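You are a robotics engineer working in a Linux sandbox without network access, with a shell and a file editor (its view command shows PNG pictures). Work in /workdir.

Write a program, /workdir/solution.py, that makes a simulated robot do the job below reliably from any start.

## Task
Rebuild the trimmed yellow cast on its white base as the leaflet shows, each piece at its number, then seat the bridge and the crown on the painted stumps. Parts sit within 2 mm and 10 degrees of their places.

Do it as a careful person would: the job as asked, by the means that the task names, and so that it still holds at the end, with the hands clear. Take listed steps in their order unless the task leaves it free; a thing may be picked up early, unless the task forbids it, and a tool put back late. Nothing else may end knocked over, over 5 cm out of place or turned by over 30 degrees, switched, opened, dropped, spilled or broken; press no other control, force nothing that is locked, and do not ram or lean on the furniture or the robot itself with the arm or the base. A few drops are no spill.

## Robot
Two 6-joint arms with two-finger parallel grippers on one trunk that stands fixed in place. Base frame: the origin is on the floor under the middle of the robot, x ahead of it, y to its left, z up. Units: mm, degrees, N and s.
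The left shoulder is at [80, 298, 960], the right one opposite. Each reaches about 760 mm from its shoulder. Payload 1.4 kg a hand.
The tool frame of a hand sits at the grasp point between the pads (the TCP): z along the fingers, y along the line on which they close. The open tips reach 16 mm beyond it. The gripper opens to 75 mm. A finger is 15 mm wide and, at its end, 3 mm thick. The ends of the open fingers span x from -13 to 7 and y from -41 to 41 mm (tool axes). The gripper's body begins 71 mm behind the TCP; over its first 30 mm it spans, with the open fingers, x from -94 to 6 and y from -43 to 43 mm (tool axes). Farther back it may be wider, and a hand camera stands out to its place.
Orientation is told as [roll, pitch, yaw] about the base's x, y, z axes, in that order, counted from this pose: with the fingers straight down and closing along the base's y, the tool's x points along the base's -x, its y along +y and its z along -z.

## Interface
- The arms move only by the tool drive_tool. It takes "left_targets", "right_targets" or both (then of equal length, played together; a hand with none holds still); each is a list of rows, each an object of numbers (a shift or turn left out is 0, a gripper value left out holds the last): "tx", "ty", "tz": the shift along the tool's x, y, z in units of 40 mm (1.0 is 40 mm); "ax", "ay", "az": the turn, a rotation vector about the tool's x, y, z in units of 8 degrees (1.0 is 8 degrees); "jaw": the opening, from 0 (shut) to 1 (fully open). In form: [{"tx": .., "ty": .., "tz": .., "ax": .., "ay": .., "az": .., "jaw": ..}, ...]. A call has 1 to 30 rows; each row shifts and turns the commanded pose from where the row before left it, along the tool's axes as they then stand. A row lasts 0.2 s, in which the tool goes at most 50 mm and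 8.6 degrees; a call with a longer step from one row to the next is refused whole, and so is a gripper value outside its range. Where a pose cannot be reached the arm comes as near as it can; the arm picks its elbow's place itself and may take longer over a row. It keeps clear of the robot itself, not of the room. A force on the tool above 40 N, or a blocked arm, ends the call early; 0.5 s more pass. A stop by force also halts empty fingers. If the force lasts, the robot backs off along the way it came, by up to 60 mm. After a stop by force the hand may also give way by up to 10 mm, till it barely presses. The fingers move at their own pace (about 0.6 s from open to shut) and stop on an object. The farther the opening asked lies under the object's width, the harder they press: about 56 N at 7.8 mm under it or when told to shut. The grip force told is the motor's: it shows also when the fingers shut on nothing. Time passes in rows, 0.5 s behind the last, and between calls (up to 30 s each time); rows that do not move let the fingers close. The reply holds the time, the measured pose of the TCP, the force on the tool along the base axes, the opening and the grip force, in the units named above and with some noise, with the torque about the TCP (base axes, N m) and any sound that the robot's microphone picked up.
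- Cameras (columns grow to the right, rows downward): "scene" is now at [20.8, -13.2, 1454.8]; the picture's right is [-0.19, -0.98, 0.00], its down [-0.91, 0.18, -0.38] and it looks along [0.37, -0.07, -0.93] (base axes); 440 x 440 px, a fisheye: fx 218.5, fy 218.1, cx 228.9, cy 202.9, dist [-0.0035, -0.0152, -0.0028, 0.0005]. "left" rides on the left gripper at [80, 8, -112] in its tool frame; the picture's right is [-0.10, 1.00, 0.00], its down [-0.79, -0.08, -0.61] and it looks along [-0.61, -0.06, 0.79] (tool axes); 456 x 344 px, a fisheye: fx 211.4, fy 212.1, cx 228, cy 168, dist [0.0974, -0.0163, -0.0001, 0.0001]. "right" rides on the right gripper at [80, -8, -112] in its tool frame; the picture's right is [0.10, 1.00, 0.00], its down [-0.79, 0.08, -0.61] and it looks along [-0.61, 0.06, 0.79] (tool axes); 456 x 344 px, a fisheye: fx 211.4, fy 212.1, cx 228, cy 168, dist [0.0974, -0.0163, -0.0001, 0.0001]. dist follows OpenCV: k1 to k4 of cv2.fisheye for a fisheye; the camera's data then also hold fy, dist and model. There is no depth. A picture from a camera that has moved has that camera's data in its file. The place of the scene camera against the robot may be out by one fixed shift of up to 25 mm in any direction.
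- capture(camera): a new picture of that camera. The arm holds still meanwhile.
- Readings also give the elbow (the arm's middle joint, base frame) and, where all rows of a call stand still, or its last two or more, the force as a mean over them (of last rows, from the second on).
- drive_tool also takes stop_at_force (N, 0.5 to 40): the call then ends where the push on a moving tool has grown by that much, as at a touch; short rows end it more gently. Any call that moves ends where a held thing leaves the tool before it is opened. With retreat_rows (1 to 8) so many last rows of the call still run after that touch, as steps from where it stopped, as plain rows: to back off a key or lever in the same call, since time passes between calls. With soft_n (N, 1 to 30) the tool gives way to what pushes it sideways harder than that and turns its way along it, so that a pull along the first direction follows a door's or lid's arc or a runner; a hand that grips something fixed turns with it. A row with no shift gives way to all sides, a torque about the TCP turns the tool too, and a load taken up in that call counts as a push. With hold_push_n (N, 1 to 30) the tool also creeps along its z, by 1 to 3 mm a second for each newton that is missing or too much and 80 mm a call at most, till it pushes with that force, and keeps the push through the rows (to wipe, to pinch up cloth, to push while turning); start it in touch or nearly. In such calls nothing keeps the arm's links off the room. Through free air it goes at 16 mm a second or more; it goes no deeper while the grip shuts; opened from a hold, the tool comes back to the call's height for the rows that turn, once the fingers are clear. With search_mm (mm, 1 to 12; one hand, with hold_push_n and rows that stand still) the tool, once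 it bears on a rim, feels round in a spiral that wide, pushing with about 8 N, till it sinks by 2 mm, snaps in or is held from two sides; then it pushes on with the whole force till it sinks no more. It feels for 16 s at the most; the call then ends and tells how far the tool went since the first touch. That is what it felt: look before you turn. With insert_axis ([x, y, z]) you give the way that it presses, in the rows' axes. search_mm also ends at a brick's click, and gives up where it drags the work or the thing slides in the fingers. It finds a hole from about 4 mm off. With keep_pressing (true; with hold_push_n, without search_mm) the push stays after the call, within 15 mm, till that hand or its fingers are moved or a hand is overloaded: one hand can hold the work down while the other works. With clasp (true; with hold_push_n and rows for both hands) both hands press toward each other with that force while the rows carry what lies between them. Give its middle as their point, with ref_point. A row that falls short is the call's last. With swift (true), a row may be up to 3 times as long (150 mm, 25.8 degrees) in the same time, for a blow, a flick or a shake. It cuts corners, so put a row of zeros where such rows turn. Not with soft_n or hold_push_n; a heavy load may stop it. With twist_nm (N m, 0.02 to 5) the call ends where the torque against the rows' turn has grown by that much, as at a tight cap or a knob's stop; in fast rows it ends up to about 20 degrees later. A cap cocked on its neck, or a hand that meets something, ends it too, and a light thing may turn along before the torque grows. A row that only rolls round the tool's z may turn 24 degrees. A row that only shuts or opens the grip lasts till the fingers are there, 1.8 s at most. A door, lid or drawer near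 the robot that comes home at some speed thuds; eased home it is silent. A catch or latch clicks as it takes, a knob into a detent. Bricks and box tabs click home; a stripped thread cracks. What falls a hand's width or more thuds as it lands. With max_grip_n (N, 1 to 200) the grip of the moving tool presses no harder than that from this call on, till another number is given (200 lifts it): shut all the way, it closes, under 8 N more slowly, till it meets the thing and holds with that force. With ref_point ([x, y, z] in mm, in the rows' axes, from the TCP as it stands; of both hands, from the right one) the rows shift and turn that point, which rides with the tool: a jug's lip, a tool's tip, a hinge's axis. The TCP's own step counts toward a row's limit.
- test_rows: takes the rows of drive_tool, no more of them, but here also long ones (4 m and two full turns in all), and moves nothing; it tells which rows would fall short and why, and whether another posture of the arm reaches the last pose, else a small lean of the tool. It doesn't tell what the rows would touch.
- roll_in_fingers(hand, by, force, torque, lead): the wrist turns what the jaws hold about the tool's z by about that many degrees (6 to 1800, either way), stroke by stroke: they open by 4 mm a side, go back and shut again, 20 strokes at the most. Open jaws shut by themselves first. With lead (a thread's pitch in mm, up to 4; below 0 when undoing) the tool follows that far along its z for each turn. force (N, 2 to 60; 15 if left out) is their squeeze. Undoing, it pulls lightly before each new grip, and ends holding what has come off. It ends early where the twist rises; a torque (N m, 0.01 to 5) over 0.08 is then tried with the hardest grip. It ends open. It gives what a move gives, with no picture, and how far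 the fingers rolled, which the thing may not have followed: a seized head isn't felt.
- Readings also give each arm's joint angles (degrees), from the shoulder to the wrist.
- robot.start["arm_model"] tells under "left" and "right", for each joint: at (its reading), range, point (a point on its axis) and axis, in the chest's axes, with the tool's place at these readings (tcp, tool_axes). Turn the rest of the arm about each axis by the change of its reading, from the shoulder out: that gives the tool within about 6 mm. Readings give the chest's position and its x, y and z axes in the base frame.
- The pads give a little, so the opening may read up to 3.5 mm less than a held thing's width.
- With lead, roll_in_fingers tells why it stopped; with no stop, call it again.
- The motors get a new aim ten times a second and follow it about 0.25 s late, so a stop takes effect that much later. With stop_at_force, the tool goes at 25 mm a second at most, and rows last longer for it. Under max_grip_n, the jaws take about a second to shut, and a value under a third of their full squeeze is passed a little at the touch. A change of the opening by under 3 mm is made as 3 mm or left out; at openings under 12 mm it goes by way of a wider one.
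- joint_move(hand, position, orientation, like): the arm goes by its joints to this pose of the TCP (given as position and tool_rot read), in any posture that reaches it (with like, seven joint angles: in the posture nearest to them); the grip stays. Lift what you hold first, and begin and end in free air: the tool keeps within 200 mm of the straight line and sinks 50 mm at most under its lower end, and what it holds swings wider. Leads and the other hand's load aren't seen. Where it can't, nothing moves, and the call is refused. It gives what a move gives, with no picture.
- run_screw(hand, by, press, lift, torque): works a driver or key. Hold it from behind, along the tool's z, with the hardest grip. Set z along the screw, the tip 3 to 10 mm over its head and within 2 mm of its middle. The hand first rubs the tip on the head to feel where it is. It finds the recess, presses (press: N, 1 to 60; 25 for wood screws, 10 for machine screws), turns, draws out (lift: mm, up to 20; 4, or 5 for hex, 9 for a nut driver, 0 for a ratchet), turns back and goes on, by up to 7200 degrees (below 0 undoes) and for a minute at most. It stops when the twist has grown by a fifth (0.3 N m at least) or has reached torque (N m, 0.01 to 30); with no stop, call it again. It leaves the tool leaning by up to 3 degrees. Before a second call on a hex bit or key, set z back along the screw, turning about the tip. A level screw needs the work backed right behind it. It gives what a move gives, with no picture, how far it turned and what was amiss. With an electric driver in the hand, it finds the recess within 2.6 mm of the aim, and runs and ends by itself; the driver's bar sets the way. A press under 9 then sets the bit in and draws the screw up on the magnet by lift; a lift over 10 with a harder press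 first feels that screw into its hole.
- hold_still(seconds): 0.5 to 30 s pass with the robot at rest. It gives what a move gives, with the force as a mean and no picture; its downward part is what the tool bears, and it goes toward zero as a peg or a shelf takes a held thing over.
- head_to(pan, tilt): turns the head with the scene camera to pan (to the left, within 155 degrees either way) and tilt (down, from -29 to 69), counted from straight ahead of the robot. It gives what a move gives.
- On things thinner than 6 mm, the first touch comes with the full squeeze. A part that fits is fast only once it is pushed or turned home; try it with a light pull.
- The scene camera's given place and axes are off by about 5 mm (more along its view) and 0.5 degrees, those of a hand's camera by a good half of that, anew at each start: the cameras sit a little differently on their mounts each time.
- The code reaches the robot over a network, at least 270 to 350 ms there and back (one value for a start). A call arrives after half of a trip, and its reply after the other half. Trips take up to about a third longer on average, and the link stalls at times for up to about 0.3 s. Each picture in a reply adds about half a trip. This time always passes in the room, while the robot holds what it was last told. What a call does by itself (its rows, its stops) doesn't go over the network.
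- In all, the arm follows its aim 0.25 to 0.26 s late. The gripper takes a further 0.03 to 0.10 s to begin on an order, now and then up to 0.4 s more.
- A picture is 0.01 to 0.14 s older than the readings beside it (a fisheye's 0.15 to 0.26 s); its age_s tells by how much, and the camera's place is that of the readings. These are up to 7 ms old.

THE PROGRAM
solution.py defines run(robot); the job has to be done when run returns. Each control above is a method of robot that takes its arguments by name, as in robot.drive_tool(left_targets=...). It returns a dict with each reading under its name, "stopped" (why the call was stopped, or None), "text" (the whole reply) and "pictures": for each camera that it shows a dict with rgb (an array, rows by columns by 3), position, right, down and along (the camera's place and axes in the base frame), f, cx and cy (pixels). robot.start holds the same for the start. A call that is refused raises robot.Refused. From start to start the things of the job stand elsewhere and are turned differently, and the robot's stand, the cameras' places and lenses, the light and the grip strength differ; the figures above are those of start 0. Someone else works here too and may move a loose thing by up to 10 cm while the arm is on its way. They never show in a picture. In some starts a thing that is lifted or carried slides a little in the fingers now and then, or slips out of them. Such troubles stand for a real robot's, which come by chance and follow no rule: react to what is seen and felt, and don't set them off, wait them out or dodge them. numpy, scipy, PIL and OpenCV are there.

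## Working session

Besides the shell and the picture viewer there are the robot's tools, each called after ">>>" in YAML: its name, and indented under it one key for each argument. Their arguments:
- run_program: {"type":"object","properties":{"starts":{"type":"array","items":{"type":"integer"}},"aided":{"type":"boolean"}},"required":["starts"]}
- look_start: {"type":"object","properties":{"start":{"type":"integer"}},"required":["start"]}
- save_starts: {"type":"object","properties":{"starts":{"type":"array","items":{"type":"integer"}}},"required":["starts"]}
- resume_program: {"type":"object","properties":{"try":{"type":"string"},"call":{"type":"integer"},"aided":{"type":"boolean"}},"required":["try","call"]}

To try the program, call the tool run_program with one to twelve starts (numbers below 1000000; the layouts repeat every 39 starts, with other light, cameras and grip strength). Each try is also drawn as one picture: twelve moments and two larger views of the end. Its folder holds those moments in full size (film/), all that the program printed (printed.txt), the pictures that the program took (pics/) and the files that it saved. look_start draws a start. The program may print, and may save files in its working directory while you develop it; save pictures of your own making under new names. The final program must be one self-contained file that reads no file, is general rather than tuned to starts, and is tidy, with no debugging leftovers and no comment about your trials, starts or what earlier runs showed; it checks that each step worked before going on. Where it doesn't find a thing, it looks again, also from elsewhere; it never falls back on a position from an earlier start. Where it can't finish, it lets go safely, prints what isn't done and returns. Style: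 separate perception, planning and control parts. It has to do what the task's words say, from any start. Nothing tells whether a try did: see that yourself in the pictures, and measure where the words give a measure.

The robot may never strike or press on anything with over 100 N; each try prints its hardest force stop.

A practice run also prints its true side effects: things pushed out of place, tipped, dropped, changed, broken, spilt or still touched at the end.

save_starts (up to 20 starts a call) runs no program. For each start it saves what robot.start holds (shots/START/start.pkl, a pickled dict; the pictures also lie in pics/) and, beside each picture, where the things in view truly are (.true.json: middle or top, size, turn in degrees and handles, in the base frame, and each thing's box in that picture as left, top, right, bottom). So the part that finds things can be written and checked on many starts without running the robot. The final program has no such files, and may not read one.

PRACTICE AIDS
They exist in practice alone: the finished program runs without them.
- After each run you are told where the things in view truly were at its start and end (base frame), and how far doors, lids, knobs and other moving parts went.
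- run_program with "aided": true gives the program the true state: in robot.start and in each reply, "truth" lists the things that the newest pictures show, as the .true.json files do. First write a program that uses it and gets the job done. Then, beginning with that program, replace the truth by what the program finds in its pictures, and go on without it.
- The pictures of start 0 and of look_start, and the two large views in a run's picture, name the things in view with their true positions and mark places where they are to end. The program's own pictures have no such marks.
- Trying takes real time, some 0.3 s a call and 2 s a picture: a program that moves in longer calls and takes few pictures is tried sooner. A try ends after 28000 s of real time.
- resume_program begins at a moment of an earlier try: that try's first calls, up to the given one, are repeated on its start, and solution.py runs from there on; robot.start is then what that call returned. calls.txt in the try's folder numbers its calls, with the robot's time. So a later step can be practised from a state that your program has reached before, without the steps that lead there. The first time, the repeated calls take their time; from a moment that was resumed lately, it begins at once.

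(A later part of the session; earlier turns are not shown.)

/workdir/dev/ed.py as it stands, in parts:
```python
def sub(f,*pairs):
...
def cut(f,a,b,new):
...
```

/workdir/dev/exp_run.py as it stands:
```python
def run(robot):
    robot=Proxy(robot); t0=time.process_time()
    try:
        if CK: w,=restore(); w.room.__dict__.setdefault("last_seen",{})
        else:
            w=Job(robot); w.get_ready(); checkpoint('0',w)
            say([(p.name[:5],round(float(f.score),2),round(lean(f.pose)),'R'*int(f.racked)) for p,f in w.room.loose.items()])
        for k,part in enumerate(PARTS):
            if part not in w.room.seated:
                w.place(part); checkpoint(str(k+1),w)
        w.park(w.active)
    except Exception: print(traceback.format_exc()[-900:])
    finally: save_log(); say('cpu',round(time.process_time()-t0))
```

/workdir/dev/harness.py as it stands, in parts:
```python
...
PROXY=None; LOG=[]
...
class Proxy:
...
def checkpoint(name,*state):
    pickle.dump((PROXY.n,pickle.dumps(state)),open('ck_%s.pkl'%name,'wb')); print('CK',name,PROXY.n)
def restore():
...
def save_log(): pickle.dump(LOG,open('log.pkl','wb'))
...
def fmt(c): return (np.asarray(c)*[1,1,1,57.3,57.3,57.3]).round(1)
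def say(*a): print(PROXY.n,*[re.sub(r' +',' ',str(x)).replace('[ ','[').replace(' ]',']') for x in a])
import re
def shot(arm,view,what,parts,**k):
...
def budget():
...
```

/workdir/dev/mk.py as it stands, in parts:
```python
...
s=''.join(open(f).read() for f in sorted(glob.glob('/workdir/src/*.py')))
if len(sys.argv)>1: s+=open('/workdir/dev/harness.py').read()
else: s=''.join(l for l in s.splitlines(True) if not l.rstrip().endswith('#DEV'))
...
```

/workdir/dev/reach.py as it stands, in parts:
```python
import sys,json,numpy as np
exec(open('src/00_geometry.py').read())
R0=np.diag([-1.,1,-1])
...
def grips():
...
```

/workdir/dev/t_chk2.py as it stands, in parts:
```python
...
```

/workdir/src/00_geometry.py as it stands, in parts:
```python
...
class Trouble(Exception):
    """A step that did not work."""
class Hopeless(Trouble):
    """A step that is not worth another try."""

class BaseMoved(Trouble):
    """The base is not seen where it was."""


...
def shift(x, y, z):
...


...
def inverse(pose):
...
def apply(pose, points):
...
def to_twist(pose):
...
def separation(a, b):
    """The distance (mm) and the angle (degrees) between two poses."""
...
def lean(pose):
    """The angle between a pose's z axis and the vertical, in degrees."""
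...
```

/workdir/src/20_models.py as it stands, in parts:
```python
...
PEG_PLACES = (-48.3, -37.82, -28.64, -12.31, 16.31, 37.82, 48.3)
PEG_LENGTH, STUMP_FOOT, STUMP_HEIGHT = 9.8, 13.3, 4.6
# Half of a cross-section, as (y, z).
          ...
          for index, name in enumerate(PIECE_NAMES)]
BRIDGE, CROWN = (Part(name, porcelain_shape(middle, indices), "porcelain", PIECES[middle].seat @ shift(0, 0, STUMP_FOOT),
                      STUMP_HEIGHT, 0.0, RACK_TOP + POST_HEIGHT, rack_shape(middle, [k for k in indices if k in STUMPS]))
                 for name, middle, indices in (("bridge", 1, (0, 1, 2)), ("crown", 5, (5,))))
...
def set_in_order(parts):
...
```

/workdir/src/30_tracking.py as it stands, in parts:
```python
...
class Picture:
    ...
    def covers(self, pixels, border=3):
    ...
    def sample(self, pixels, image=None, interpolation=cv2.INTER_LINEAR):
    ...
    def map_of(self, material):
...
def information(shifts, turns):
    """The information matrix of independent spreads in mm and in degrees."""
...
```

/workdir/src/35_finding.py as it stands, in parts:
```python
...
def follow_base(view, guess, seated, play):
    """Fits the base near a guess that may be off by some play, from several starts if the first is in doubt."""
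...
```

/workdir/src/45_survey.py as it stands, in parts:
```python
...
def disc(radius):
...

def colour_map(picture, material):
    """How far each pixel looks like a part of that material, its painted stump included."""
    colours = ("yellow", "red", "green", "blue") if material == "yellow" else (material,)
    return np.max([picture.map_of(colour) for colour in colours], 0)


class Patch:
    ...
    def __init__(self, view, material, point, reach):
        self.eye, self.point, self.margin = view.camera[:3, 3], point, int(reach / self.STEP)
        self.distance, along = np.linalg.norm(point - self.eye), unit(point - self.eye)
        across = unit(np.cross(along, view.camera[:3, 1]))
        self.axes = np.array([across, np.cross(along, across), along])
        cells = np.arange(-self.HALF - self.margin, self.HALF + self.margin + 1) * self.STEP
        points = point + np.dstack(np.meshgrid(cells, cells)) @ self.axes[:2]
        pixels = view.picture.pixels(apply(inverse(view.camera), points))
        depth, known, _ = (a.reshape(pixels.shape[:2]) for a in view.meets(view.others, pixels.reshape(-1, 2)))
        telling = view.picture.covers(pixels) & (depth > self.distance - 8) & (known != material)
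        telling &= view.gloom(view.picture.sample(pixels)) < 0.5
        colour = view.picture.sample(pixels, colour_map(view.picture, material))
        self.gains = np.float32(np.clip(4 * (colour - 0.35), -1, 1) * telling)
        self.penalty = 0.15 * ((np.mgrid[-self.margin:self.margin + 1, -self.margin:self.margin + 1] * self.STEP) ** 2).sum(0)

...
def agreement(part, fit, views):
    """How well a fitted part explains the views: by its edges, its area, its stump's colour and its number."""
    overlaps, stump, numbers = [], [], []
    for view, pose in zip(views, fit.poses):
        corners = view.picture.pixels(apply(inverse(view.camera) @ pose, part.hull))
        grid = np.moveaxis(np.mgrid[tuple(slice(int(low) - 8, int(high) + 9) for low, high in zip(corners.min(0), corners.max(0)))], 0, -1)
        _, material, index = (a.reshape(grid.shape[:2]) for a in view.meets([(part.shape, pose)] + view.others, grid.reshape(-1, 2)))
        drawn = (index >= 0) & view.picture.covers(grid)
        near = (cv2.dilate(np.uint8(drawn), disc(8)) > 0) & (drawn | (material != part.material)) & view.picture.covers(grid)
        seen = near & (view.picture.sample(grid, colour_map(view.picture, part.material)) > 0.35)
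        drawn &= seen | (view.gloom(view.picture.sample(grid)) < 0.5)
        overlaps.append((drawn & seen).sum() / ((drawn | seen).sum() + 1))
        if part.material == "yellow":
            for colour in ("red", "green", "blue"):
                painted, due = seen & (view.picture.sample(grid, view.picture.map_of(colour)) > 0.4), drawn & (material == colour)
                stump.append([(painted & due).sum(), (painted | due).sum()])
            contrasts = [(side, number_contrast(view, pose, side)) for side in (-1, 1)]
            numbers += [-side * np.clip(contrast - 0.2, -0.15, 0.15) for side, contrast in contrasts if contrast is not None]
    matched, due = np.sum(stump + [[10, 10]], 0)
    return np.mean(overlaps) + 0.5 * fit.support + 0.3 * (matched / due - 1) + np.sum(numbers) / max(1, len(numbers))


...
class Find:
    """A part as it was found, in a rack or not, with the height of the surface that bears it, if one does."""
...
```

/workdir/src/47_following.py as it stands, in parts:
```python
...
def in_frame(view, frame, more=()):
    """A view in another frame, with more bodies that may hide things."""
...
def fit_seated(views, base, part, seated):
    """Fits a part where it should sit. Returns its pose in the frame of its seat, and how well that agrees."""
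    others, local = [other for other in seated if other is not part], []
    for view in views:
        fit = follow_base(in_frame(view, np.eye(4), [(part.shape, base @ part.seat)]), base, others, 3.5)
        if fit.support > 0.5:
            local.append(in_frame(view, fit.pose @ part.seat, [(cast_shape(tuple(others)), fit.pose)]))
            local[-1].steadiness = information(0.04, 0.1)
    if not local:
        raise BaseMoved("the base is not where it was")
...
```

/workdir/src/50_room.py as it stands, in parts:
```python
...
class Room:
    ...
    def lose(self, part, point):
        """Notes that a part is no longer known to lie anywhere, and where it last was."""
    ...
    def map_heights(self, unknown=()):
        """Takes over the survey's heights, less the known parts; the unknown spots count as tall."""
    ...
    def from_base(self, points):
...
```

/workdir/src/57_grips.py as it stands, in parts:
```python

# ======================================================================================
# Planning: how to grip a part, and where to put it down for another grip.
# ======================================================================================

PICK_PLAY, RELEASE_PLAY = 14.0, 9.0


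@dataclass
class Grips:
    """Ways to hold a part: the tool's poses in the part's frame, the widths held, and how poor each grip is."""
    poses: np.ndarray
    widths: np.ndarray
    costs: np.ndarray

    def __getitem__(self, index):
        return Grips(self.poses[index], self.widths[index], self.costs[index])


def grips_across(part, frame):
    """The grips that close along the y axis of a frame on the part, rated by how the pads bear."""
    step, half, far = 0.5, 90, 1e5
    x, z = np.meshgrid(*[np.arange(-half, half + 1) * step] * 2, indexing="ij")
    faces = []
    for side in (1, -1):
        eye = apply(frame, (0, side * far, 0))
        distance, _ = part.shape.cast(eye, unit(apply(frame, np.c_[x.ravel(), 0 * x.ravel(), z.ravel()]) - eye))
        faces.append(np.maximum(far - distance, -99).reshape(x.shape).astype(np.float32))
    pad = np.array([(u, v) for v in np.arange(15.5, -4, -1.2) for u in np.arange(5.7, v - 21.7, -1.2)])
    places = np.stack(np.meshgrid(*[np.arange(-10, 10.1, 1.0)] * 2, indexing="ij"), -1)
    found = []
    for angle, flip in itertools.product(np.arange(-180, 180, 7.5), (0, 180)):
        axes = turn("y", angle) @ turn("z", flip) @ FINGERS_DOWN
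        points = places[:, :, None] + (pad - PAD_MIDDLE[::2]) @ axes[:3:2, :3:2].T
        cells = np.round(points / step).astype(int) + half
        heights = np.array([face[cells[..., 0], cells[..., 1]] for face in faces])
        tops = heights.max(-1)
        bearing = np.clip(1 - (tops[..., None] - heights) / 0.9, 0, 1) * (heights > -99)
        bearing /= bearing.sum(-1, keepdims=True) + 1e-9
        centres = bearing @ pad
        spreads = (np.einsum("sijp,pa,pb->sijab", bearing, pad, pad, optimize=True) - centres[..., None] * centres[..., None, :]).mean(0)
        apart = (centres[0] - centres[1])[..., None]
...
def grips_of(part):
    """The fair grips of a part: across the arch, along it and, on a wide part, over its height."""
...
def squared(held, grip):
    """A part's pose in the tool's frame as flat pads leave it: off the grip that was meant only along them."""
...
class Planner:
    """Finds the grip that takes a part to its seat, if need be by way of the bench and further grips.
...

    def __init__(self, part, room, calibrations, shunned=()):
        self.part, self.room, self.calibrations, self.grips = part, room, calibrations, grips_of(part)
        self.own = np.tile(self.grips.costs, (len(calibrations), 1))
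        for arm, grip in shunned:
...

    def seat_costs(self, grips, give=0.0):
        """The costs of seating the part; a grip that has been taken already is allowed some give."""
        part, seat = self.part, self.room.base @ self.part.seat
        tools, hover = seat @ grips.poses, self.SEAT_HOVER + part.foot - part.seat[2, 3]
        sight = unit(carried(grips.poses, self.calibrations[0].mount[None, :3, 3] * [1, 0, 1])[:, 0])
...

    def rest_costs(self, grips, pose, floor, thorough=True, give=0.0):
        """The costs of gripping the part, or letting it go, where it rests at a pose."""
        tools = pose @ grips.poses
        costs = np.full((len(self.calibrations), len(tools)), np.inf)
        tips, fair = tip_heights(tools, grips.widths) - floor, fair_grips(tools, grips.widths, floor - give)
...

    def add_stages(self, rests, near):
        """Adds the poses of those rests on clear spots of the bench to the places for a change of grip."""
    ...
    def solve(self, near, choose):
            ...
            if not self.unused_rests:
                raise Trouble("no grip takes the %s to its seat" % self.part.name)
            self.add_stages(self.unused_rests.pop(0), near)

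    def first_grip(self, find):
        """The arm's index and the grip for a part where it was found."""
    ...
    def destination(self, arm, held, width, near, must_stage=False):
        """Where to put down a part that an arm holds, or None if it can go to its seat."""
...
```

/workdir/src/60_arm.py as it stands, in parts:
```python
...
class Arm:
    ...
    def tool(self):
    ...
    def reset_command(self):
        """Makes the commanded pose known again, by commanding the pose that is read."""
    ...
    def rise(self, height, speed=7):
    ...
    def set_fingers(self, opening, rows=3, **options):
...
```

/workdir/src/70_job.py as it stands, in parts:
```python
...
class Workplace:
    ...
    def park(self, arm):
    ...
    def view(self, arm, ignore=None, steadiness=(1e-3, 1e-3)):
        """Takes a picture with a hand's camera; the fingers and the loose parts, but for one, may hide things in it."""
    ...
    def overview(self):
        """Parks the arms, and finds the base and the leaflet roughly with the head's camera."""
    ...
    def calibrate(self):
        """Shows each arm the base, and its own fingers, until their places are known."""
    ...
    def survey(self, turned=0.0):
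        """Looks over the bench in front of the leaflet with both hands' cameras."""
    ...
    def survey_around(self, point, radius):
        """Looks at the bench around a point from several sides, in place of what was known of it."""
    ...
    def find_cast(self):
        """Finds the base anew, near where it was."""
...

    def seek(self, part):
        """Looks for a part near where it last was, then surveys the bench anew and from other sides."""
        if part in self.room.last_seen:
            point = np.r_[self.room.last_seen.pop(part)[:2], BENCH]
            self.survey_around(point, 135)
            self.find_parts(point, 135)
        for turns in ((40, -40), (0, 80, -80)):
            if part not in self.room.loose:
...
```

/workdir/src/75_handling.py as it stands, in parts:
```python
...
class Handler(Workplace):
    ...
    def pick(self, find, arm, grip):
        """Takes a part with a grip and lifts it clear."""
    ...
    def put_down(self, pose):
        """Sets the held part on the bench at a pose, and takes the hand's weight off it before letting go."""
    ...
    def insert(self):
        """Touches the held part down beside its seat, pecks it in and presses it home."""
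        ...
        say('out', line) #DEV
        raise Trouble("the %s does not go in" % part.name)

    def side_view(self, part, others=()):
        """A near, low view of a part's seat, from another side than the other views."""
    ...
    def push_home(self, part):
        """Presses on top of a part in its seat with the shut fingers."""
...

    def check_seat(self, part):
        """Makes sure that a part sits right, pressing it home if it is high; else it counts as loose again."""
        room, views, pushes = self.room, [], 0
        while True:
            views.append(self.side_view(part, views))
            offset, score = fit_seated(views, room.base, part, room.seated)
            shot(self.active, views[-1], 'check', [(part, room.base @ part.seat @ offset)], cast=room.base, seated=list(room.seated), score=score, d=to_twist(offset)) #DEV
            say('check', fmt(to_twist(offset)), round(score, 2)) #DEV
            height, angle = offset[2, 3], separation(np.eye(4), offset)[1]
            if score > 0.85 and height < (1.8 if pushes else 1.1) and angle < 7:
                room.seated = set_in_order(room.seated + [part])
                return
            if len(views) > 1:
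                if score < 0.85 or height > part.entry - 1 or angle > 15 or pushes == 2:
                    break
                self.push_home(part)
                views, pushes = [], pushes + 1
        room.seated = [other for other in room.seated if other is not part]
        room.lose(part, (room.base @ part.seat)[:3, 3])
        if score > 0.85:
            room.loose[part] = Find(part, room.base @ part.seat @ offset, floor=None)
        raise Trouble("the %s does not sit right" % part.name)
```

View /workdir/dev/a.png

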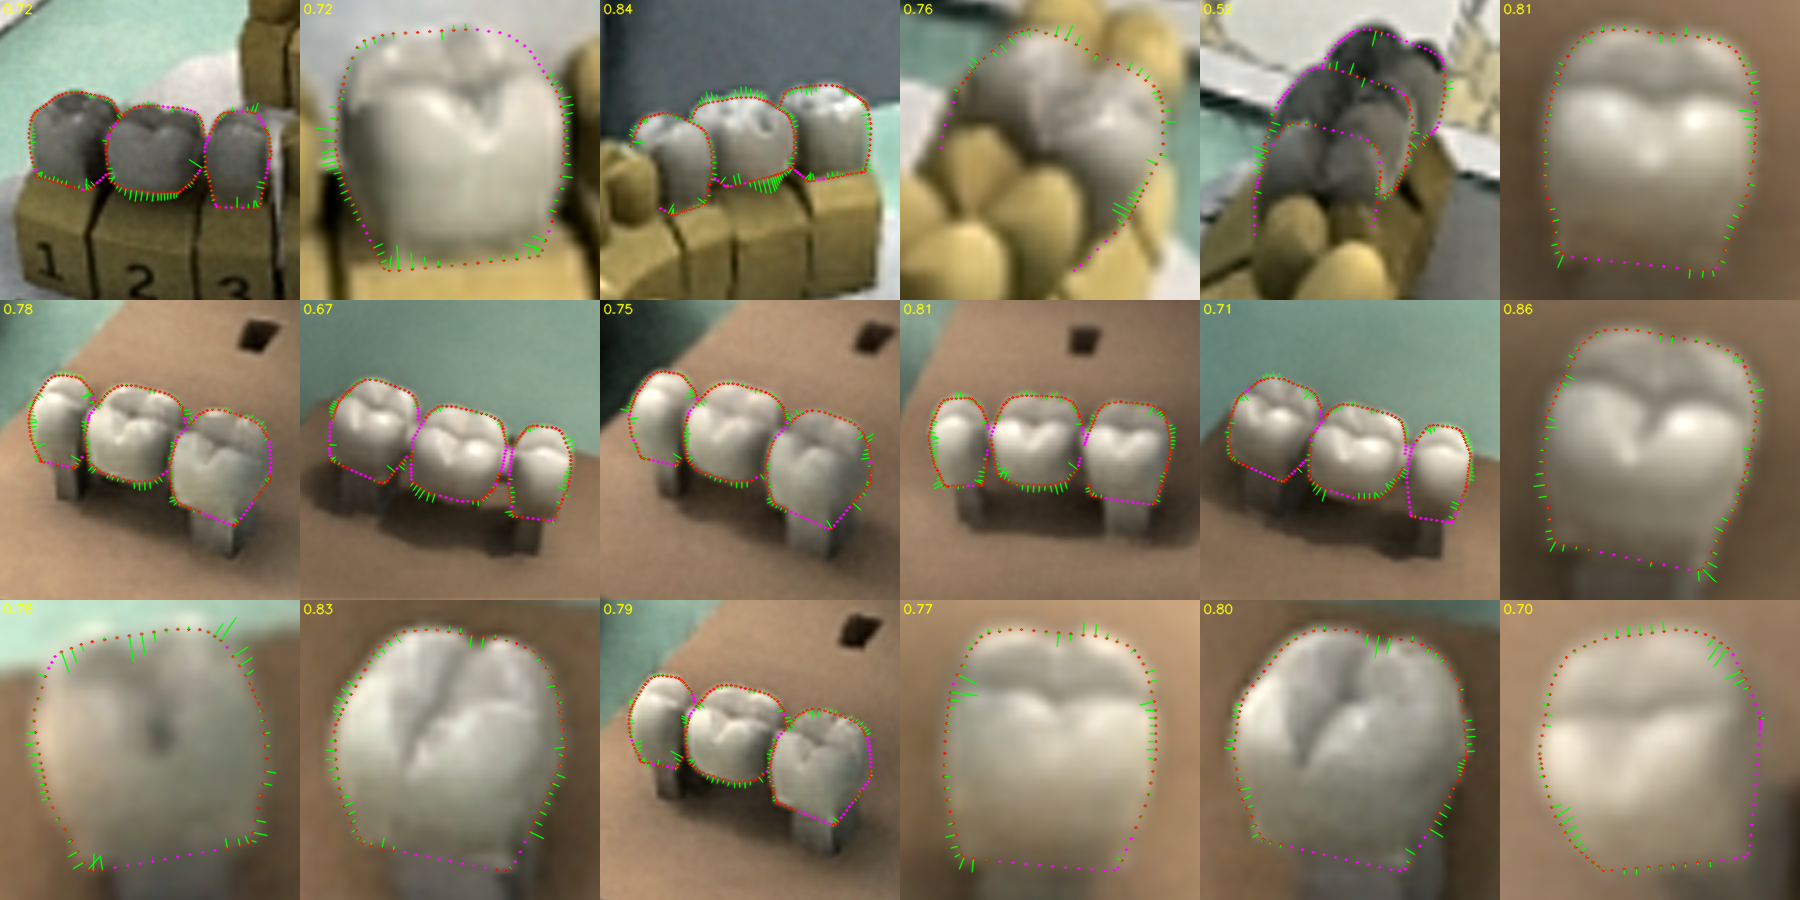

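```bash
cd /workdir; cat dev/ed.py; python - <<'EOF'
import sys; sys.path.insert(0,'dev')
from ed import *
sub('00_geometry','''class BaseMoved(Trouble):''','''class NoGrip(Trouble):
    """No grip is within reach and clear of the room."""


class BaseMoved(Trouble):''')
sub('20_models','PIECES[middle].seat @ shift(0, 0, STUMP_FOOT),\n                      STUMP_HEIGHT, 0.0,','PIECES[middle].seat @ shift(0, 0, STUMP_FOOT + RIM_GAP),\n                      STUMP_HEIGHT - RIM_GAP, 0.0,',
 'PEG_LENGTH, STUMP_FOOT, STUMP_HEIGHT = 9.8, 13.3, 4.6','PEG_LENGTH, STUMP_FOOT, STUMP_HEIGHT, RIM_GAP = 9.8, 13.3, 4.6, 0.3')
sub('45_survey','''        near = (cv2.dilate(np.uint8(drawn), disc(8)) > 0) & (drawn | (material != part.material)) & view.picture.covers(grid)
''','''        near = (cv2.dilate(np.uint8(drawn), disc(8)) > 0) & (drawn | ~np.isin(material, ALIKE[part.material])) & view.picture.covers(grid)
''',"(known != material)","~np.isin(known, ALIKE[material])",
'''def colour_map(''','''# The surfaces that cannot be told from a part's material by their colour.
ALIKE = {"yellow": ("yellow", "red", "green", "blue"), "porcelain": ("porcelain", "white", "hidden")}


def colour_map(''','''    colours = ("yellow", "red", "green", "blue") if material == "yellow" else (material,)
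    return np.max([picture.map_of(colour) for colour in colours], 0)''','''    return np.max([picture.map_of(colour) for colour in (ALIKE[material] if material == "yellow" else [material])], 0)''')
EOF
python dev/t_chk2.py 035,034,029,028,026
```

```text
def sub(f,*pairs):
    s=open('/workdir/src/'+f).read()
    for a,b in zip(pairs[::2],pairs[1::2]):
        assert s.count(a)==1,(f,a,s.count(a)); s=s.replace(a,b)
    open('/workdir/src/'+f,'w').write(s)
def cut(f,a,b,new):
    s=open('/workdir/src/'+f).read(); i=s.index(a); j=s.index(b,i) if b else len(s)
    open('/workdir/src/'+f,'w').write(s[:i]+new+s[j:])
runs/035_start4 550 mol z-0.1(-0.5/0) a0 s1.23 | 590 bri z0.1(0.8/0) a1 s1.00 | 671 cro z0.5(0.9/0) a0 s0.89 | 673 cro z0.2(0.9/0) a0 s0.79
runs/034_start4 359 lon z-0.0(-0.7/0) a2 s1.49 | 457 gre z0.0(-0.0/0) a0 s1.30 | 732 mol z-0.4(-0.5/0) a0 s1.24 | 772 bri z-0.0(0.8/0) a1 s0.99 | 774 bri z0.5(0.8/0) a1 s1.16
runs/029_start4 
runs/028_start4 291 sho z0.5(-0.8/0) a1 s1.23
runs/026_start0 182 red z-0.1(-0.0/0) a1 s1.27 | 228 gap z-0.1(-0.3/0) a1 s1.34
runs/026_start4 143 red z-0.1(-0.0/0) a1 s1.36 | 217 gap z-0.1(-0.3/0) a1 s1.41Traceback (most recent call last):
  File "<stdin>", line 3, in <module>
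  File "/workdir/dev/ed.py", line 2, in sub
    s=open('/workdir/src/'+f).read()
      ~~~~^^^^^^^^^^^^^^^^^^^
FileNotFoundError: [Errno 2] No such file or directory: '/workdir/src/00_geometry'
```

```bash
cd /workdir; sed -i "s#'/workdir/src/'+f#'/workdir/src/'+f.replace('.py','')+'.py'#g" dev/ed.py; python - <<'EOF'
import sys; sys.path.insert(0,'dev')
from ed import *
sub('00_geometry','''class BaseMoved(Trouble):''','''class NoGrip(Trouble):
    """No grip is within reach and clear of the room."""


class BaseMoved(Trouble):''')
sub('20_models','PIECES[middle].seat @ shift(0, 0, STUMP_FOOT),\n                      STUMP_HEIGHT, 0.0,','PIECES[middle].seat @ shift(0, 0, STUMP_FOOT + RIM_GAP),\n                      STUMP_HEIGHT - RIM_GAP, 0.0,',
 'PEG_LENGTH, STUMP_FOOT, STUMP_HEIGHT = 9.8, 13.3, 4.6','PEG_LENGTH, STUMP_FOOT, STUMP_HEIGHT, RIM_GAP = 9.8, 13.3, 4.6, 0.2')
sub('45_survey','''        near = (cv2.dilate(np.uint8(drawn), disc(8)) > 0) & (drawn | (material != part.material)) & view.picture.covers(grid)
''','''        near = (cv2.dilate(np.uint8(drawn), disc(8)) > 0) & (drawn | ~np.isin(material, ALIKE[part.material])) & view.picture.covers(grid)
''',"(known != material)","~np.isin(known, ALIKE[material])",
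'''def colour_map(''','''# The surfaces that cannot be told from a part's material by their colour.
ALIKE = {"yellow": ("yellow", "red", "green", "blue"), "porcelain": ("porcelain", "white", "hidden")}


def colour_map(''','''    colours = ("yellow", "red", "green", "blue") if material == "yellow" else (material,)
    return np.max([picture.map_of(colour) for colour in colours], 0)''','''    return np.max([picture.map_of(colour) for colour in (ALIKE[material] if material == "yellow" else [material])], 0)''')
sub('47_following','''    for view in views:
        fit = follow_base(in_frame(view, np.eye(4), [(part.shape, base @ part.seat)]), base, others, 3.5)
''','''    for view in (replace(view, steadiness=information(1e-3, 1e-3)) for view in views):
        fit = follow_base(in_frame(view, np.eye(4), [(part.shape, base @ part.seat)]), base, others, 3.5)
''')
EOF
python dev/t_chk2.py 035,034,028,026; grep -n "steadiness\|self.view(" src/7*.py src/8*.py
```

```text
runs/035_start4 550 mol z-0.1(-0.5/0) a0 s1.52 | 590 bri z-0.1(0.6/0) a1 s1.18 | 671 cro z0.3(0.7/0) a0 s1.23 | 673 cro z-0.0(0.7/0) a0 s0.86
runs/034_start4 359 lon z-0.0(-0.7/0) a2 s1.49 | 457 gre z0.0(-0.0/0) a0 s1.30 | 732 mol z-0.4(-0.5/0) a0 s1.53 | 772 bri z-0.2(0.6/0) a1 s1.17 | 774 bri z0.2(0.6/0) a1 s1.28
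runs/028_start4 291 sho z0.5(-0.8/0) a1 s1.24
runs/026_start0 182 red z-0.1(-0.0/0) a1 s1.27 | 228 gap z-0.1(-0.3/0) a1 s1.49
runs/026_start4 143 red z-0.1(-0.0/0) a1 s1.36 | 217 gap z-0.1(-0.3/0) a1 s1.55
src/70_job.py:37:    def view(self, arm, ignore=None, steadiness=(1e-3, 1e-3)):
src/70_job.py:41:        return View(picture, picture.camera, [(fingers(arm.opening), arm.tool)] + parts, information(*steadiness))
src/70_job.py:123:        return self.view(arm, None, (2.5, 1.0))
src/70_job.py:219:                    view = self.view(arm)
src/75_handling.py:82:        view = replace(self.view(arm, find.part), shaded=True)
src/75_handling.py:155:        self.hold.pose = self.watch_hold(self.view(arm))
src/75_handling.py:185:        self.watch_hold(self.view(arm))
src/75_handling.py:215:        hold, view = self.hold, self.view(self.hold.arm)
src/75_handling.py:307:            base = follow_base(self.view(arm), base, set_in_order(room.seated + [part]), 3).pose
```

```bash
cd /workdir; python - <<'EOF'
import sys; sys.path.insert(0,'dev')
from ed import *
sub('45_survey','''        if part.material == "yellow":
            for colour in ("red", "green", "blue"):
                painted, due = seen & (view.picture.sample(grid, view.picture.map_of(colour)) > 0.4), drawn & (material == colour)
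                stump.append([(painted & due).sum(), (painted | due).sum()])
            contrasts''','''        for colour in ("red", "green", "blue"):
            painted = (seen if part in PIECES else drawn) & (view.picture.sample(grid, view.picture.map_of(colour)) > 0.4)
            due = drawn & (material == colour)
            stump.append([(painted & due).sum(), (painted | due).sum()])
        if part in PIECES:
            contrasts''')
sub('57_grips','''    def __init__(self, part, room, calibrations, shunned=()):
        self.part, self.room, self.calibrations, self.grips = part, room, calibrations, grips_of(part)
''','''    def __init__(self, part, room, calibrations, shunned=(), give=0.0):
        self.part, self.room, self.calibrations, self.grips = part, room, calibrations, grips_of(part)
        self.give = give
''','''        part, seat = self.part, self.room.base @ self.part.seat
        tools, hover''','''        part, seat, give = self.part, self.room.base @ self.part.seat, max(give, self.give)
        tools, hover''','''        tools = pose @ grips.poses
        costs = np.full(''','''        tools, give = pose @ grips.poses, max(give, self.give)
        costs = np.full(''','''raise Trouble("no grip takes''','''raise NoGrip("no grip takes''')
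open('src/80_run.py','w').write('''

# ======================================================================================
# The job.
# ======================================================================================

class Job(Handler):
    def recover(self, trouble):
        """Draws the working hand clear after a step that went wrong, with its part if it still has it."""
        print("Trouble:", trouble)
        say(); budget() #DEV
        arm, hold = self.active, self.hold
        if arm is not None:
            arm.reset_command()
            if hold is not None and arm.opening < hold.opening - 3.5:
                self.hold = None
                self.room.lose(hold.part, arm.tool[:3, 3])
            if self.hold is None and 3 < arm.opening < 45 and arm.jaw == 0:
                arm.set_fingers(arm.opening + 1.7, 4)
                arm.set_fingers(arm.opening + RELEASE_PLAY)
            lowest = apply(arm.tool, PAD_CORNERS if self.hold is None else hold.load)[:, 2].min()
            floor = BENCH + (BASE_HEIGHT + 33 if self.room.from_base(arm.tool[:3, 3] * [1, 1, 0]) < 25 else 48)
            if lowest < floor - 3:
                arm.rise(floor - lowest)
        if isinstance(trouble, BaseMoved):
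            self.find_cast()
            self.room.map_heights()

    def persist(self, step, rounds, failure):
        """Takes a step until it works, drawing clear after each trouble."""
        trouble = None
        for _ in range(rounds):
            try:
                if trouble is not None:
                    self.recover(trouble)
                return step(trouble)
            except Hopeless:
                raise
            except (Trouble, self.robot.Refused) as error:
                trouble = error
        raise Hopeless("%s (%s)" % (failure, trouble))

    def get_ready(self):
        """Finds the base and the leaflet, calibrates the arms and finds the parts."""
        def find_base_and_arms(_):
            if self.active is not None:
                self.park(self.active)
            self.overview()
            self.calibrate()

        def find_parts(_):
            self.survey()
            self.find_parts()

        self.persist(find_base_and_arms, 4, "the base is not found")
        self.persist(find_parts, 3, "the bench cannot be surveyed")

    def place(self, part):
        """Takes a part to its seat, changing the grip on the way or beginning again as often as need be."""
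        shunned, give, released = [], 0.0, False

        def attempt(trouble):
            nonlocal give, released
            if isinstance(trouble, NoGrip):
                give = min(give + 0.7, 2.8)
                if self.hold is None and part in self.room.loose:
                    self.look_around(self.room.loose[part].middle)
            stuck = isinstance(trouble, Stuck)
            for _ in range(6):
                if released:
                    self.check_seat(part)
                    released = False
                    if part in self.room.seated:
                        return
                    raise Trouble("the %s does not sit right" % part.name)
                find = None if self.hold else self.room.loose.get(part) or self.seek(part)
                planner = Planner(part, self.room, [arm.calibration for arm in self.arms], shunned, give)
                if find:
                    index, grip = planner.first_grip(find)
                    shunned.append((index, grip.poses))
                    self.pick(find, self.arms[index], grip)
                hold = self.hold
                stage = planner.destination(self.arms.index(hold.arm), squared(hold.pose, hold.grip), hold.opening + 1,
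                                            hold.arm.tool[:3, 3], stuck and not find)
                if stage is None:
                    self.insert()
                    released = True
                else:
                    self.put_down(stage)
            raise Trouble("no grip on the %s has led to its seat" % part.name)

        self.persist(attempt, 14, "the %s is not seated" % part.name)

    def review(self, _=None):
        """Looks over the cast from three sides, and checks anew the parts that are in doubt."""
        room = self.room
        for group in ((PIECES[1], PIECES[0], PIECES[2], BRIDGE), (PIECES[3], PIECES[4]), (PIECES[5], PIECES[6], CROWN)):
            view = self.side_view(group[0])
            for part in set_in_order(set(group) & set(room.seated)):
                offset, score = fit_seated([view], room.base, part, room.seated)
                say('review', part.name[:5], fmt(to_twist(offset))[2], round(score, 2)) if not sits_right(offset, score) else 0 #DEV
                if not sits_right(offset, score):
                    self.check_seat(part)

    def assemble(self, parts):
        """Seats those parts, till a look at the whole cast bears out that all of them are in place."""
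        for _ in range(4):
            for part in parts:
                if part not in self.room.seated:
                    self.place(part)
                    checkpoint(str(PARTS.index(part) + 1), self) #DEV
            self.persist(self.review, 3, "the cast cannot be looked over")
            if all(part in self.room.seated for part in parts):
                return
        raise Hopeless("the parts do not stay in place")

    def leave(self, _=None):
        """Puts down what is still held, and parks the arm."""
        if self.hold is not None:
            hold, planner = self.hold, Planner(self.hold.part, self.room, [arm.calibration for arm in self.arms], give=2.8)
            self.put_down(planner.resting_place(self.arms.index(hold.arm), squared(hold.pose, hold.grip), hold.opening + 1))
        if self.active is not None:
            self.park(self.active)


def run(robot):
    job = Job(robot)
    try:
        job.get_ready()
        job.assemble(PIECES)
        job.assemble(PARTS)
    except Hopeless as trouble:
        print("Given up:", trouble)
    try:
        job.persist(job.leave, 3, "the arm cannot be parked")
    except Hopeless as trouble:
        print("Given up:", trouble)
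    missing = [part.name for part in PARTS if part not in job.room.seated]
    print("Not in place: " + ", ".join(missing) if missing else "The cast is rebuilt, with the bridge and the crown on it.")
''')
sub('00_geometry','''class BaseMoved(Trouble):''','''class Stuck(Trouble):
    """A part does not go into its seat the way it is held."""


class BaseMoved(Trouble):''')
sub('75_handling','''raise Trouble("the %s does not go in"''','''raise Stuck("the %s does not go in"''')
cut('75_handling','    def check_seat',None,'''    def check_seat(self, part):
        """Makes sure that a part sits right, pressing it home if it is high; else it counts as loose again."""
        room, views, pushes = self.room, [], 0
        while True:
            views.append(self.side_view(part, views))
            offset, score = fit_seated(views, room.base, part, room.seated)
            shot(self.active, views[-1], 'check', [(part, room.base @ part.seat @ offset)], cast=room.base, seated=list(room.seated), score=score, d=to_twist(offset)) #DEV
            say('check', fmt(to_twist(offset))[2:], round(score, 2)) #DEV
            if sits_right(offset, score, 1.8 if pushes else 1.1):
                room.seated = set_in_order(room.seated + [part])
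                return
            if len(views) > 1:
                if not sits_right(offset, score, part.entry - 1, 15) or pushes == 2:
                    break
                self.push_home(part)
                views, pushes = [], pushes + 1
        room.seated = [other for other in room.seated if other is not part]
        room.lose(part, (room.base @ part.seat)[:3, 3])
        if sits_right(offset, score, np.inf, 180):
            room.loose[part] = Find(part, room.base @ part.seat @ offset, floor=None)
''')
open('src/47_following.py','a').write('''

def sits_right(offset, score, height=1.1, angle=7.0):
    """Whether a fit on its seat shows a part there, no higher or more askew than that."""
    return score > 0.85 and offset[2, 3] < height and separation(np.eye(4), offset)[1] < angle
''')
sub('70_job','''            point = np.r_[self.room.last_seen.pop(part)[:2], BENCH]
            self.survey_around(point, 135)
            self.find_parts(point, 135)
''','''            self.look_around(self.room.last_seen.pop(part))
''','''    def seek(self, part):''','''    def look_around(self, point):
        """Renews what is known of the bench and of the parts around a point."""
        point = np.r_[point[:2], BENCH]
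        self.survey_around(point, 135)
        self.find_parts(point, 135)

    def seek(self, part):''')
open('src/57_grips.py','a').write('''
    def resting_place(self, arm, held, width):
        """Any pose at which an arm can put down the part that it holds."""
        grip = Grips(inverse(held)[None], np.array([width]), np.zeros(1))
        self.add_stages(self.part.rests, self.room.base[:3, 3])
        for pose, _ in sorted(self.stages, key=lambda stage: stage[1]):
            if np.isfinite(self.rest_costs(grip, pose, BENCH)[arm, 0]):
                return pose
        raise NoGrip("there is no place to put the %s down" % self.part.name)
''')
open('dev/exp_run.py','w').write('''def run(robot):
    robot=Proxy(robot); t0=time.process_time()
    try:
        if CK: w,=restore()
        else:
            w=Job(robot); w.get_ready(); checkpoint('0',w)
            say([(p.name[:3],round(float(f.score),1),round(lean(f.pose)),'R'*int(f.racked)) for p,f in w.room.loose.items() if f.score<1.05 or lean(f.pose)>1], len(w.room.loose))
        if BRIDGE not in w.room.seated: w.assemble(PIECES)
        w.assemble(PARTS)
        w.leave(); print('DONE')
    except Exception: print(traceback.format_exc()[-500:])
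    finally: save_log(); say('cpu',round(time.process_time()-t0),'t',robot.last.get('time'))
''')
EOF
python - <<'EOF'
import re
s=open('/workdir/dev/harness.py').read()
s=s.replace("; print('CK',name,PROXY.n)","; say('CK',name)")
s=s.replace("def say(*a): print(PROXY.n,*[re.sub(r' +',' ',str(x)).replace('[ ','[').replace(' ]',']') for x in a])",
"def say(*a): open('say.txt','a').write(' '.join([str(PROXY.n)]+[re.sub(r' +',' ',str(x)).replace('[ ','[').replace(' ]',']') for x in a])+'\\n')")
s=s.replace("LIMIT=5","LIMIT=14")
open('/workdir/dev/harness.py','w').write(s)
EOF
python dev/t_chk2.py 035; python dev/mk.py dev/exp_run.py
```

```text
runs/035_start4 550 mol z-0.1(-0.5/0) a0 s1.52 | 590 bri z-0.1(0.6/0) a1 s1.18 | 671 cro z0.3(0.7/0) a0 s1.23 | 673 cro z-0.0(0.7/0) a0 s0.86
2735 lines
```

>>> run_program:
  starts: [0,2,5,6]
  aided: true

```text
start 0: the program ran to its end; ended at 1642 s after 721 calls; force stops 0; side effects: none; picture: runs/036_start0/film.png
truly, at the start (base frame, mm): white cast base middle [465.0, 83.0, 767.0], turned -34.0 degrees; gap piece middle [518.0, 201.0, 751.0], turned -60.0 degrees; blue die middle [478.0, 254.0, 754.0], turned 89.0 degrees; short front piece middle [363.0, 137.0, 760.0], turned -41.0 degrees; long front piece middle [358.0, 9.0, 755.0], turned 125.0 degrees; green die middle [274.0, 50.0, 754.0], turned 173.0 degrees; molar piece middle [435.0, -38.0, 745.0], turned 65.0 degrees; porcelain bridge middle [412.0, 196.0, 766.0], turned -41.0 degrees; wooden die rack middle [362.0, 137.0, 753.0], turned -41.0 degrees; wooden die rack middle [589.0, 34.0, 753.0], turned -46.0 degrees; bur stand middle [603.0, -130.0, 751.0], turned -45.0 degrees; cast leaflet middle [703.0, 215.0, 873.0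], turned -45.0 degrees; black sanding drum middle [669.0, -25.0, 767.0], turned -45.0 degrees
truly, at the end (base frame, mm): white cast base middle [465.0, 83.0, 767.0], turned -34.0 degrees; gap piece middle [446.0, 98.0, 795.0], turned -111.0 degrees; blue die middle [444.0, 90.0, 798.0], turned -101.0 degrees; short front piece middle [446.0, 73.0, 799.0], turned -69.0 degrees; long front piece middle [467.0, 62.0, 799.0], turned 12.0 degrees; porcelain bridge middle [447.0, 100.0, 812.0], turned -111.0 degrees; porcelain crown middle [486.0, 72.0, 812.0], turned 41.0 degrees
Trouble: the red die does not go in
Trouble: the fingers do not get to the crown
Trouble: the crown is not where it was
DONE

start 2: the program ran to its end; ended at 2422 s after 1006 calls; force stops 0; side effects: none; picture: runs/036_start2/film.png
truly, at the start (base frame, mm): white cast base middle [425.0, 16.0, 767.0], turned -45.0 degrees; red die middle [483.0, 77.0, 754.0], turned -148.0 degrees; gap piece middle [260.0, -79.0, 751.0], turned 46.0 degrees; blue die middle [473.0, -78.0, 754.0], turned -23.0 degrees; short front piece middle [359.0, -52.0, 755.0], turned 0.0 degrees; long front piece middle [394.0, -220.0, 755.0], turned -76.0 degrees; green die middle [270.0, 69.0, 754.0], turned -50.0 degrees; molar piece middle [334.0, -16.0, 745.0], turned -46.0 degrees; porcelain bridge middle [375.0, 94.0, 766.0], turned -45.0 degrees; wooden die rack middle [322.0, 39.0, 753.0], turned -45.0 degrees; wooden die rack middle [491.0, -131.0, 753.0], turned -45.0 degrees; bur stand middle [568.0, -235.0, 751.0], turned -45.0 degrees; black sanding drum middle [634.0, -131.0, 767.0], turned -45.0 degrees; cast leaflet middle [649.0, 126.0, 873.0], turned -50.0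 degrees; blue drying rack middle [653.0, -151.0, 749.0], turned -45.0 degrees
truly, at the end (base frame, mm): white cast base middle [425.0, 16.0, 767.0], turned -45.0 degrees; red die middle [416.0, 44.0, 798.0], turned -130.0 degrees; gap piece middle [410.0, 35.0, 795.0], turned -121.0 degrees; blue die middle [405.0, 27.0, 798.0], turned -112.0 degrees; short front piece middle [404.0, 10.0, 799.0], turned -80.0 degrees; long front piece middle [419.0, -11.0, 805.0], turned -9.0 degrees; green die middle [444.0, 1.0, 798.0], turned 31.0 degrees; molar piece middle [452.0, 7.0, 799.0], turned 37.0 degrees; porcelain bridge middle [411.0, 36.0, 812.0], turned -122.0 degrees; porcelain crown middle [394.0, -87.0, 745.0], turned -141.0 degrees; wooden die rack middle [491.0, -131.0, 753.0], turned -45.0 degrees; wooden die rack middle [321.0, 39.0, 753.0], turned -45.0 degrees; blue polishing lens middle [615.0, -112.0, 764.0], turned -45.0 degrees; bur stand middle [568.0, -235.0, 751.0], turned -45.0 degrees; black sanding drum middle [634.0, -131.0, 767.0], turned -45.0 degrees; green polishing cone middle [653.0, -150.0, 770.0], turned -45.0 degrees
Trouble: the molar piece does not go in
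Trouble: the molar piece is not where it was
Trouble: the molar piece is not where it was
Trouble: the molar piece is not where it was
Trouble: the molar piece is not where it was
Trouble: the crown does not go in
Trouble: the crown has been moved
Trouble: the crown is not where it was
Trouble: no grip takes the crown to its seat
Trouble: no grip takes the crown to its seat
Trouble: the crown has been moved
Trouble: the crown is not where it was
Trouble: the crown is not where it was
Trouble: the crown is not where it was
"the %s is not seated" % part.name)
    ~~~~~~~~~~~~^^^^^^^^^^^^^^^^^^^^^^^^^^^^^^^^^^^^^^^^^^^^^^^^^
  File "solution.py", line 2578, in persist
    self.recover(trouble)
    ~~~~~~~~~~~~^^^^^^^^^
  File "solution.py", line 2554, in recover
    say(); budget() #DEV
           ~~~~~~^^
  File "solution.py", line 2719, in budget
    if len(TROUBLES)>=LIMIT: raise RuntimeError('too many troubles')
                             ^^^^^^^^^^^^^^^^^^^^^^^^^^^^^^^^^^^^^^^
RuntimeError: too many troubles

start 5: the program ran to its end; ended at 2309 s after 1007 calls; force stops 0; side effects: dc piece5 is still touched; dc piece7 is still touched; dc crown is still touched; picture: runs/036_start5/film.png
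truly, at the start (base frame, mm): white cast base middle [467.0, 113.0, 767.0], turned -132.0 degrees; red die middle [252.0, 52.0, 754.0], turned -119.0 degrees; gap piece middle [420.0, 264.0, 751.0], turned 113.0 degrees; blue die middle [467.0, 228.0, 754.0], turned 32.0 degrees; short front piece middle [358.0, 145.0, 760.0], turned -45.0 degrees; long front piece middle [535.0, -156.0, 755.0], turned 154.0 degrees; green die middle [378.0, 60.0, 754.0], turned 174.0 degrees; molar piece middle [447.0, 14.0, 745.0], turned 144.0 degrees; porcelain bridge middle [410.0, 200.0, 766.0], turned -45.0 degrees; wooden die rack middle [357.0, 145.0, 753.0], turned -45.0 degrees; cast leaflet middle [707.0, 167.0, 873.0], turned -44.0 degrees
truly, at the end (base frame, mm): white cast base middle [473.0, 83.0, 767.0], turned -94.0 degrees; red die middle [488.0, 108.0, 798.0], turned -178.0 degrees; gap piece middle [477.0, 107.0, 795.0], turned -170.0 degrees; blue die middle [469.0, 105.0, 798.0], turned -161.0 degrees; short front piece middle [455.0, 96.0, 799.0], turned -129.0 degrees; long front piece middle [457.0, 72.0, 800.0], turned -44.0 degrees; green die middle [475.0, 59.0, 798.0], turned -18.0 degrees; molar piece middle [485.0, 56.0, 800.0], turned -9.0 degrees; porcelain bridge middle [479.0, 107.0, 812.0], turned -171.0 degrees; porcelain crown middle [475.0, 60.0, 818.0], turned -29.0 degrees; wooden die rack middle [526.0, -26.0, 753.0], turned -45.0 degrees; wooden die rack middle [356.0, 143.0, 753.0], turned -44.0 degrees; bur stand middle [603.0, -130.0, 751.0], turned -45.0 degrees; cast leaflet middle [707.0, 167.0, 873.0], turned -44.0 degrees; blue drying rack middle [688.0, -45.0, 749.0], turned -45.0 degrees
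Trouble: the blue die is not where it was
Trouble: the blue die is not where it was
Trouble: no grip takes the blue die to its seat
Trouble: no grip takes the blue die to its seat
Trouble: no grip takes the blue die to its seat
Trouble: the blue die is not where it was
Trouble: the fingers do not get to the blue die
Trouble: the long front piece is not where it was
Trouble: the long front piece is not where it was
Trouble: the molar piece is not where it was
Trouble: the crown does not go in
Trouble: no grip takes the crown to its seat
Trouble: the crown does not go in
Trouble: no grip takes the crown to its seat
"the %s is not seated" % part.name)
    ~~~~~~~~~~~~^^^^^^^^^^^^^^^^^^^^^^^^^^^^^^^^^^^^^^^^^^^^^^^^^
  File "solution.py", line 2578, in persist
    self.recover(trouble)
    ~~~~~~~~~~~~^^^^^^^^^
  File "solution.py", line 2554, in recover
    say(); budget() #DEV
           ~~~~~~^^
  File "solution.py", line 2719, in budget
    if len(TROUBLES)>=LIMIT: raise RuntimeError('too many troubles')
                             ^^^^^^^^^^^^^^^^^^^^^^^^^^^^^^^^^^^^^^^
RuntimeError: too many troubles

start 6: the program ran to its end; ended at 1825 s after 765 calls; force stops 0; side effects: none; picture: runs/036_start6/film.png
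truly, at the start (base frame, mm): white cast base middle [459.0, 69.0, 767.0], turned -67.0 degrees; red die middle [359.0, -29.0, 754.0], turned -117.0 degrees; gap piece middle [529.0, 126.0, 751.0], turned -64.0 degrees; blue die middle [356.0, -81.0, 754.0], turned 126.0 degrees; short front piece middle [325.0, 129.0, 760.0], turned -49.0 degrees; long front piece middle [518.0, -203.0, 755.0], turned 121.0 degrees; green die middle [337.0, 11.0, 754.0], turned -69.0 degrees; molar piece middle [391.0, -111.0, 745.0], turned -57.0 degrees; porcelain bridge middle [382.0, 180.0, 766.0], turned -49.0 degrees; wooden die rack middle [325.0, 129.0, 753.0], turned -49.0 degrees; cast leaflet middle [672.0, 192.0, 873.0], turned -45.0 degrees; wooden die rack middle [551.0, -6.0, 753.0], turned -50.0 degrees; bur stand middle [568.0, -165.0, 751.0], turned -45.0 degrees
truly, at the end (base frame, mm): white cast base middle [459.0, 69.0, 767.0], turned -68.0 degrees; red die middle [461.0, 98.0, 798.0], turned -152.0 degrees; gap piece middle [452.0, 92.0, 795.0], turned -146.0 degrees; blue die middle [356.0, -81.0, 754.0], turned 126.0 degrees; long front piece middle [518.0, -203.0, 755.0], turned 124.0 degrees; molar piece middle [391.0, -111.0, 745.0], turned -57.0 degrees; porcelain crown middle [580.0, 18.0, 766.0], turned -50.0 degrees; wooden die rack middle [551.0, -6.0, 753.0], turned -50.0 degrees; blue polishing lens middle [615.0, -41.0, 764.0], turned -45.0 degrees; black sanding drum middle [634.0, -60.0, 767.0], turned -45.0 degrees; wooden die rack middle [325.0, 129.0, 753.0], turned -49.0 degrees; cast leaflet middle [672.0, 192.0, 873.0], turned -45.0 degrees; blue drying rack middle [653.0, -80.0, 749.0], turned -45.0 degrees; bur stand middle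 [568.0, -165.0, 751.0], turned -45.0 degrees
Trouble: the gap piece does not go in
Trouble: the gap piece is not where it was
Trouble: no grip takes the gap piece to its seat
Trouble: no grip takes the gap piece to its seat
Trouble: the gap piece is not where it was
Trouble: the fingers do not hold the gap piece as meant
Trouble: the gap piece is not where it was
Trouble: the fingers do not get to the gap piece
Trouble: the fingers do not get to the gap piece
Trouble: the gap piece is not where it was
Trouble: the gap piece does not go in
Trouble: the gap piece is not where it was
Trouble: the gap piece is not where it was
Trouble: no grip takes the blue die to its seat
"the %s is not seated" % part.name)
    ~~~~~~~~~~~~^^^^^^^^^^^^^^^^^^^^^^^^^^^^^^^^^^^^^^^^^^^^^^^^^
  File "solution.py", line 2578, in persist
    self.recover(trouble)
    ~~~~~~~~~~~~^^^^^^^^^
  File "solution.py", line 2554, in recover
    say(); budget() #DEV
           ~~~~~~^^
  File "solution.py", line 2719, in budget
    if len(TROUBLES)>=LIMIT: raise RuntimeError('too many troubles')
                             ^^^^^^^^^^^^^^^^^^^^^^^^^^^^^^^^^^^^^^^
RuntimeError: too many troubles
```

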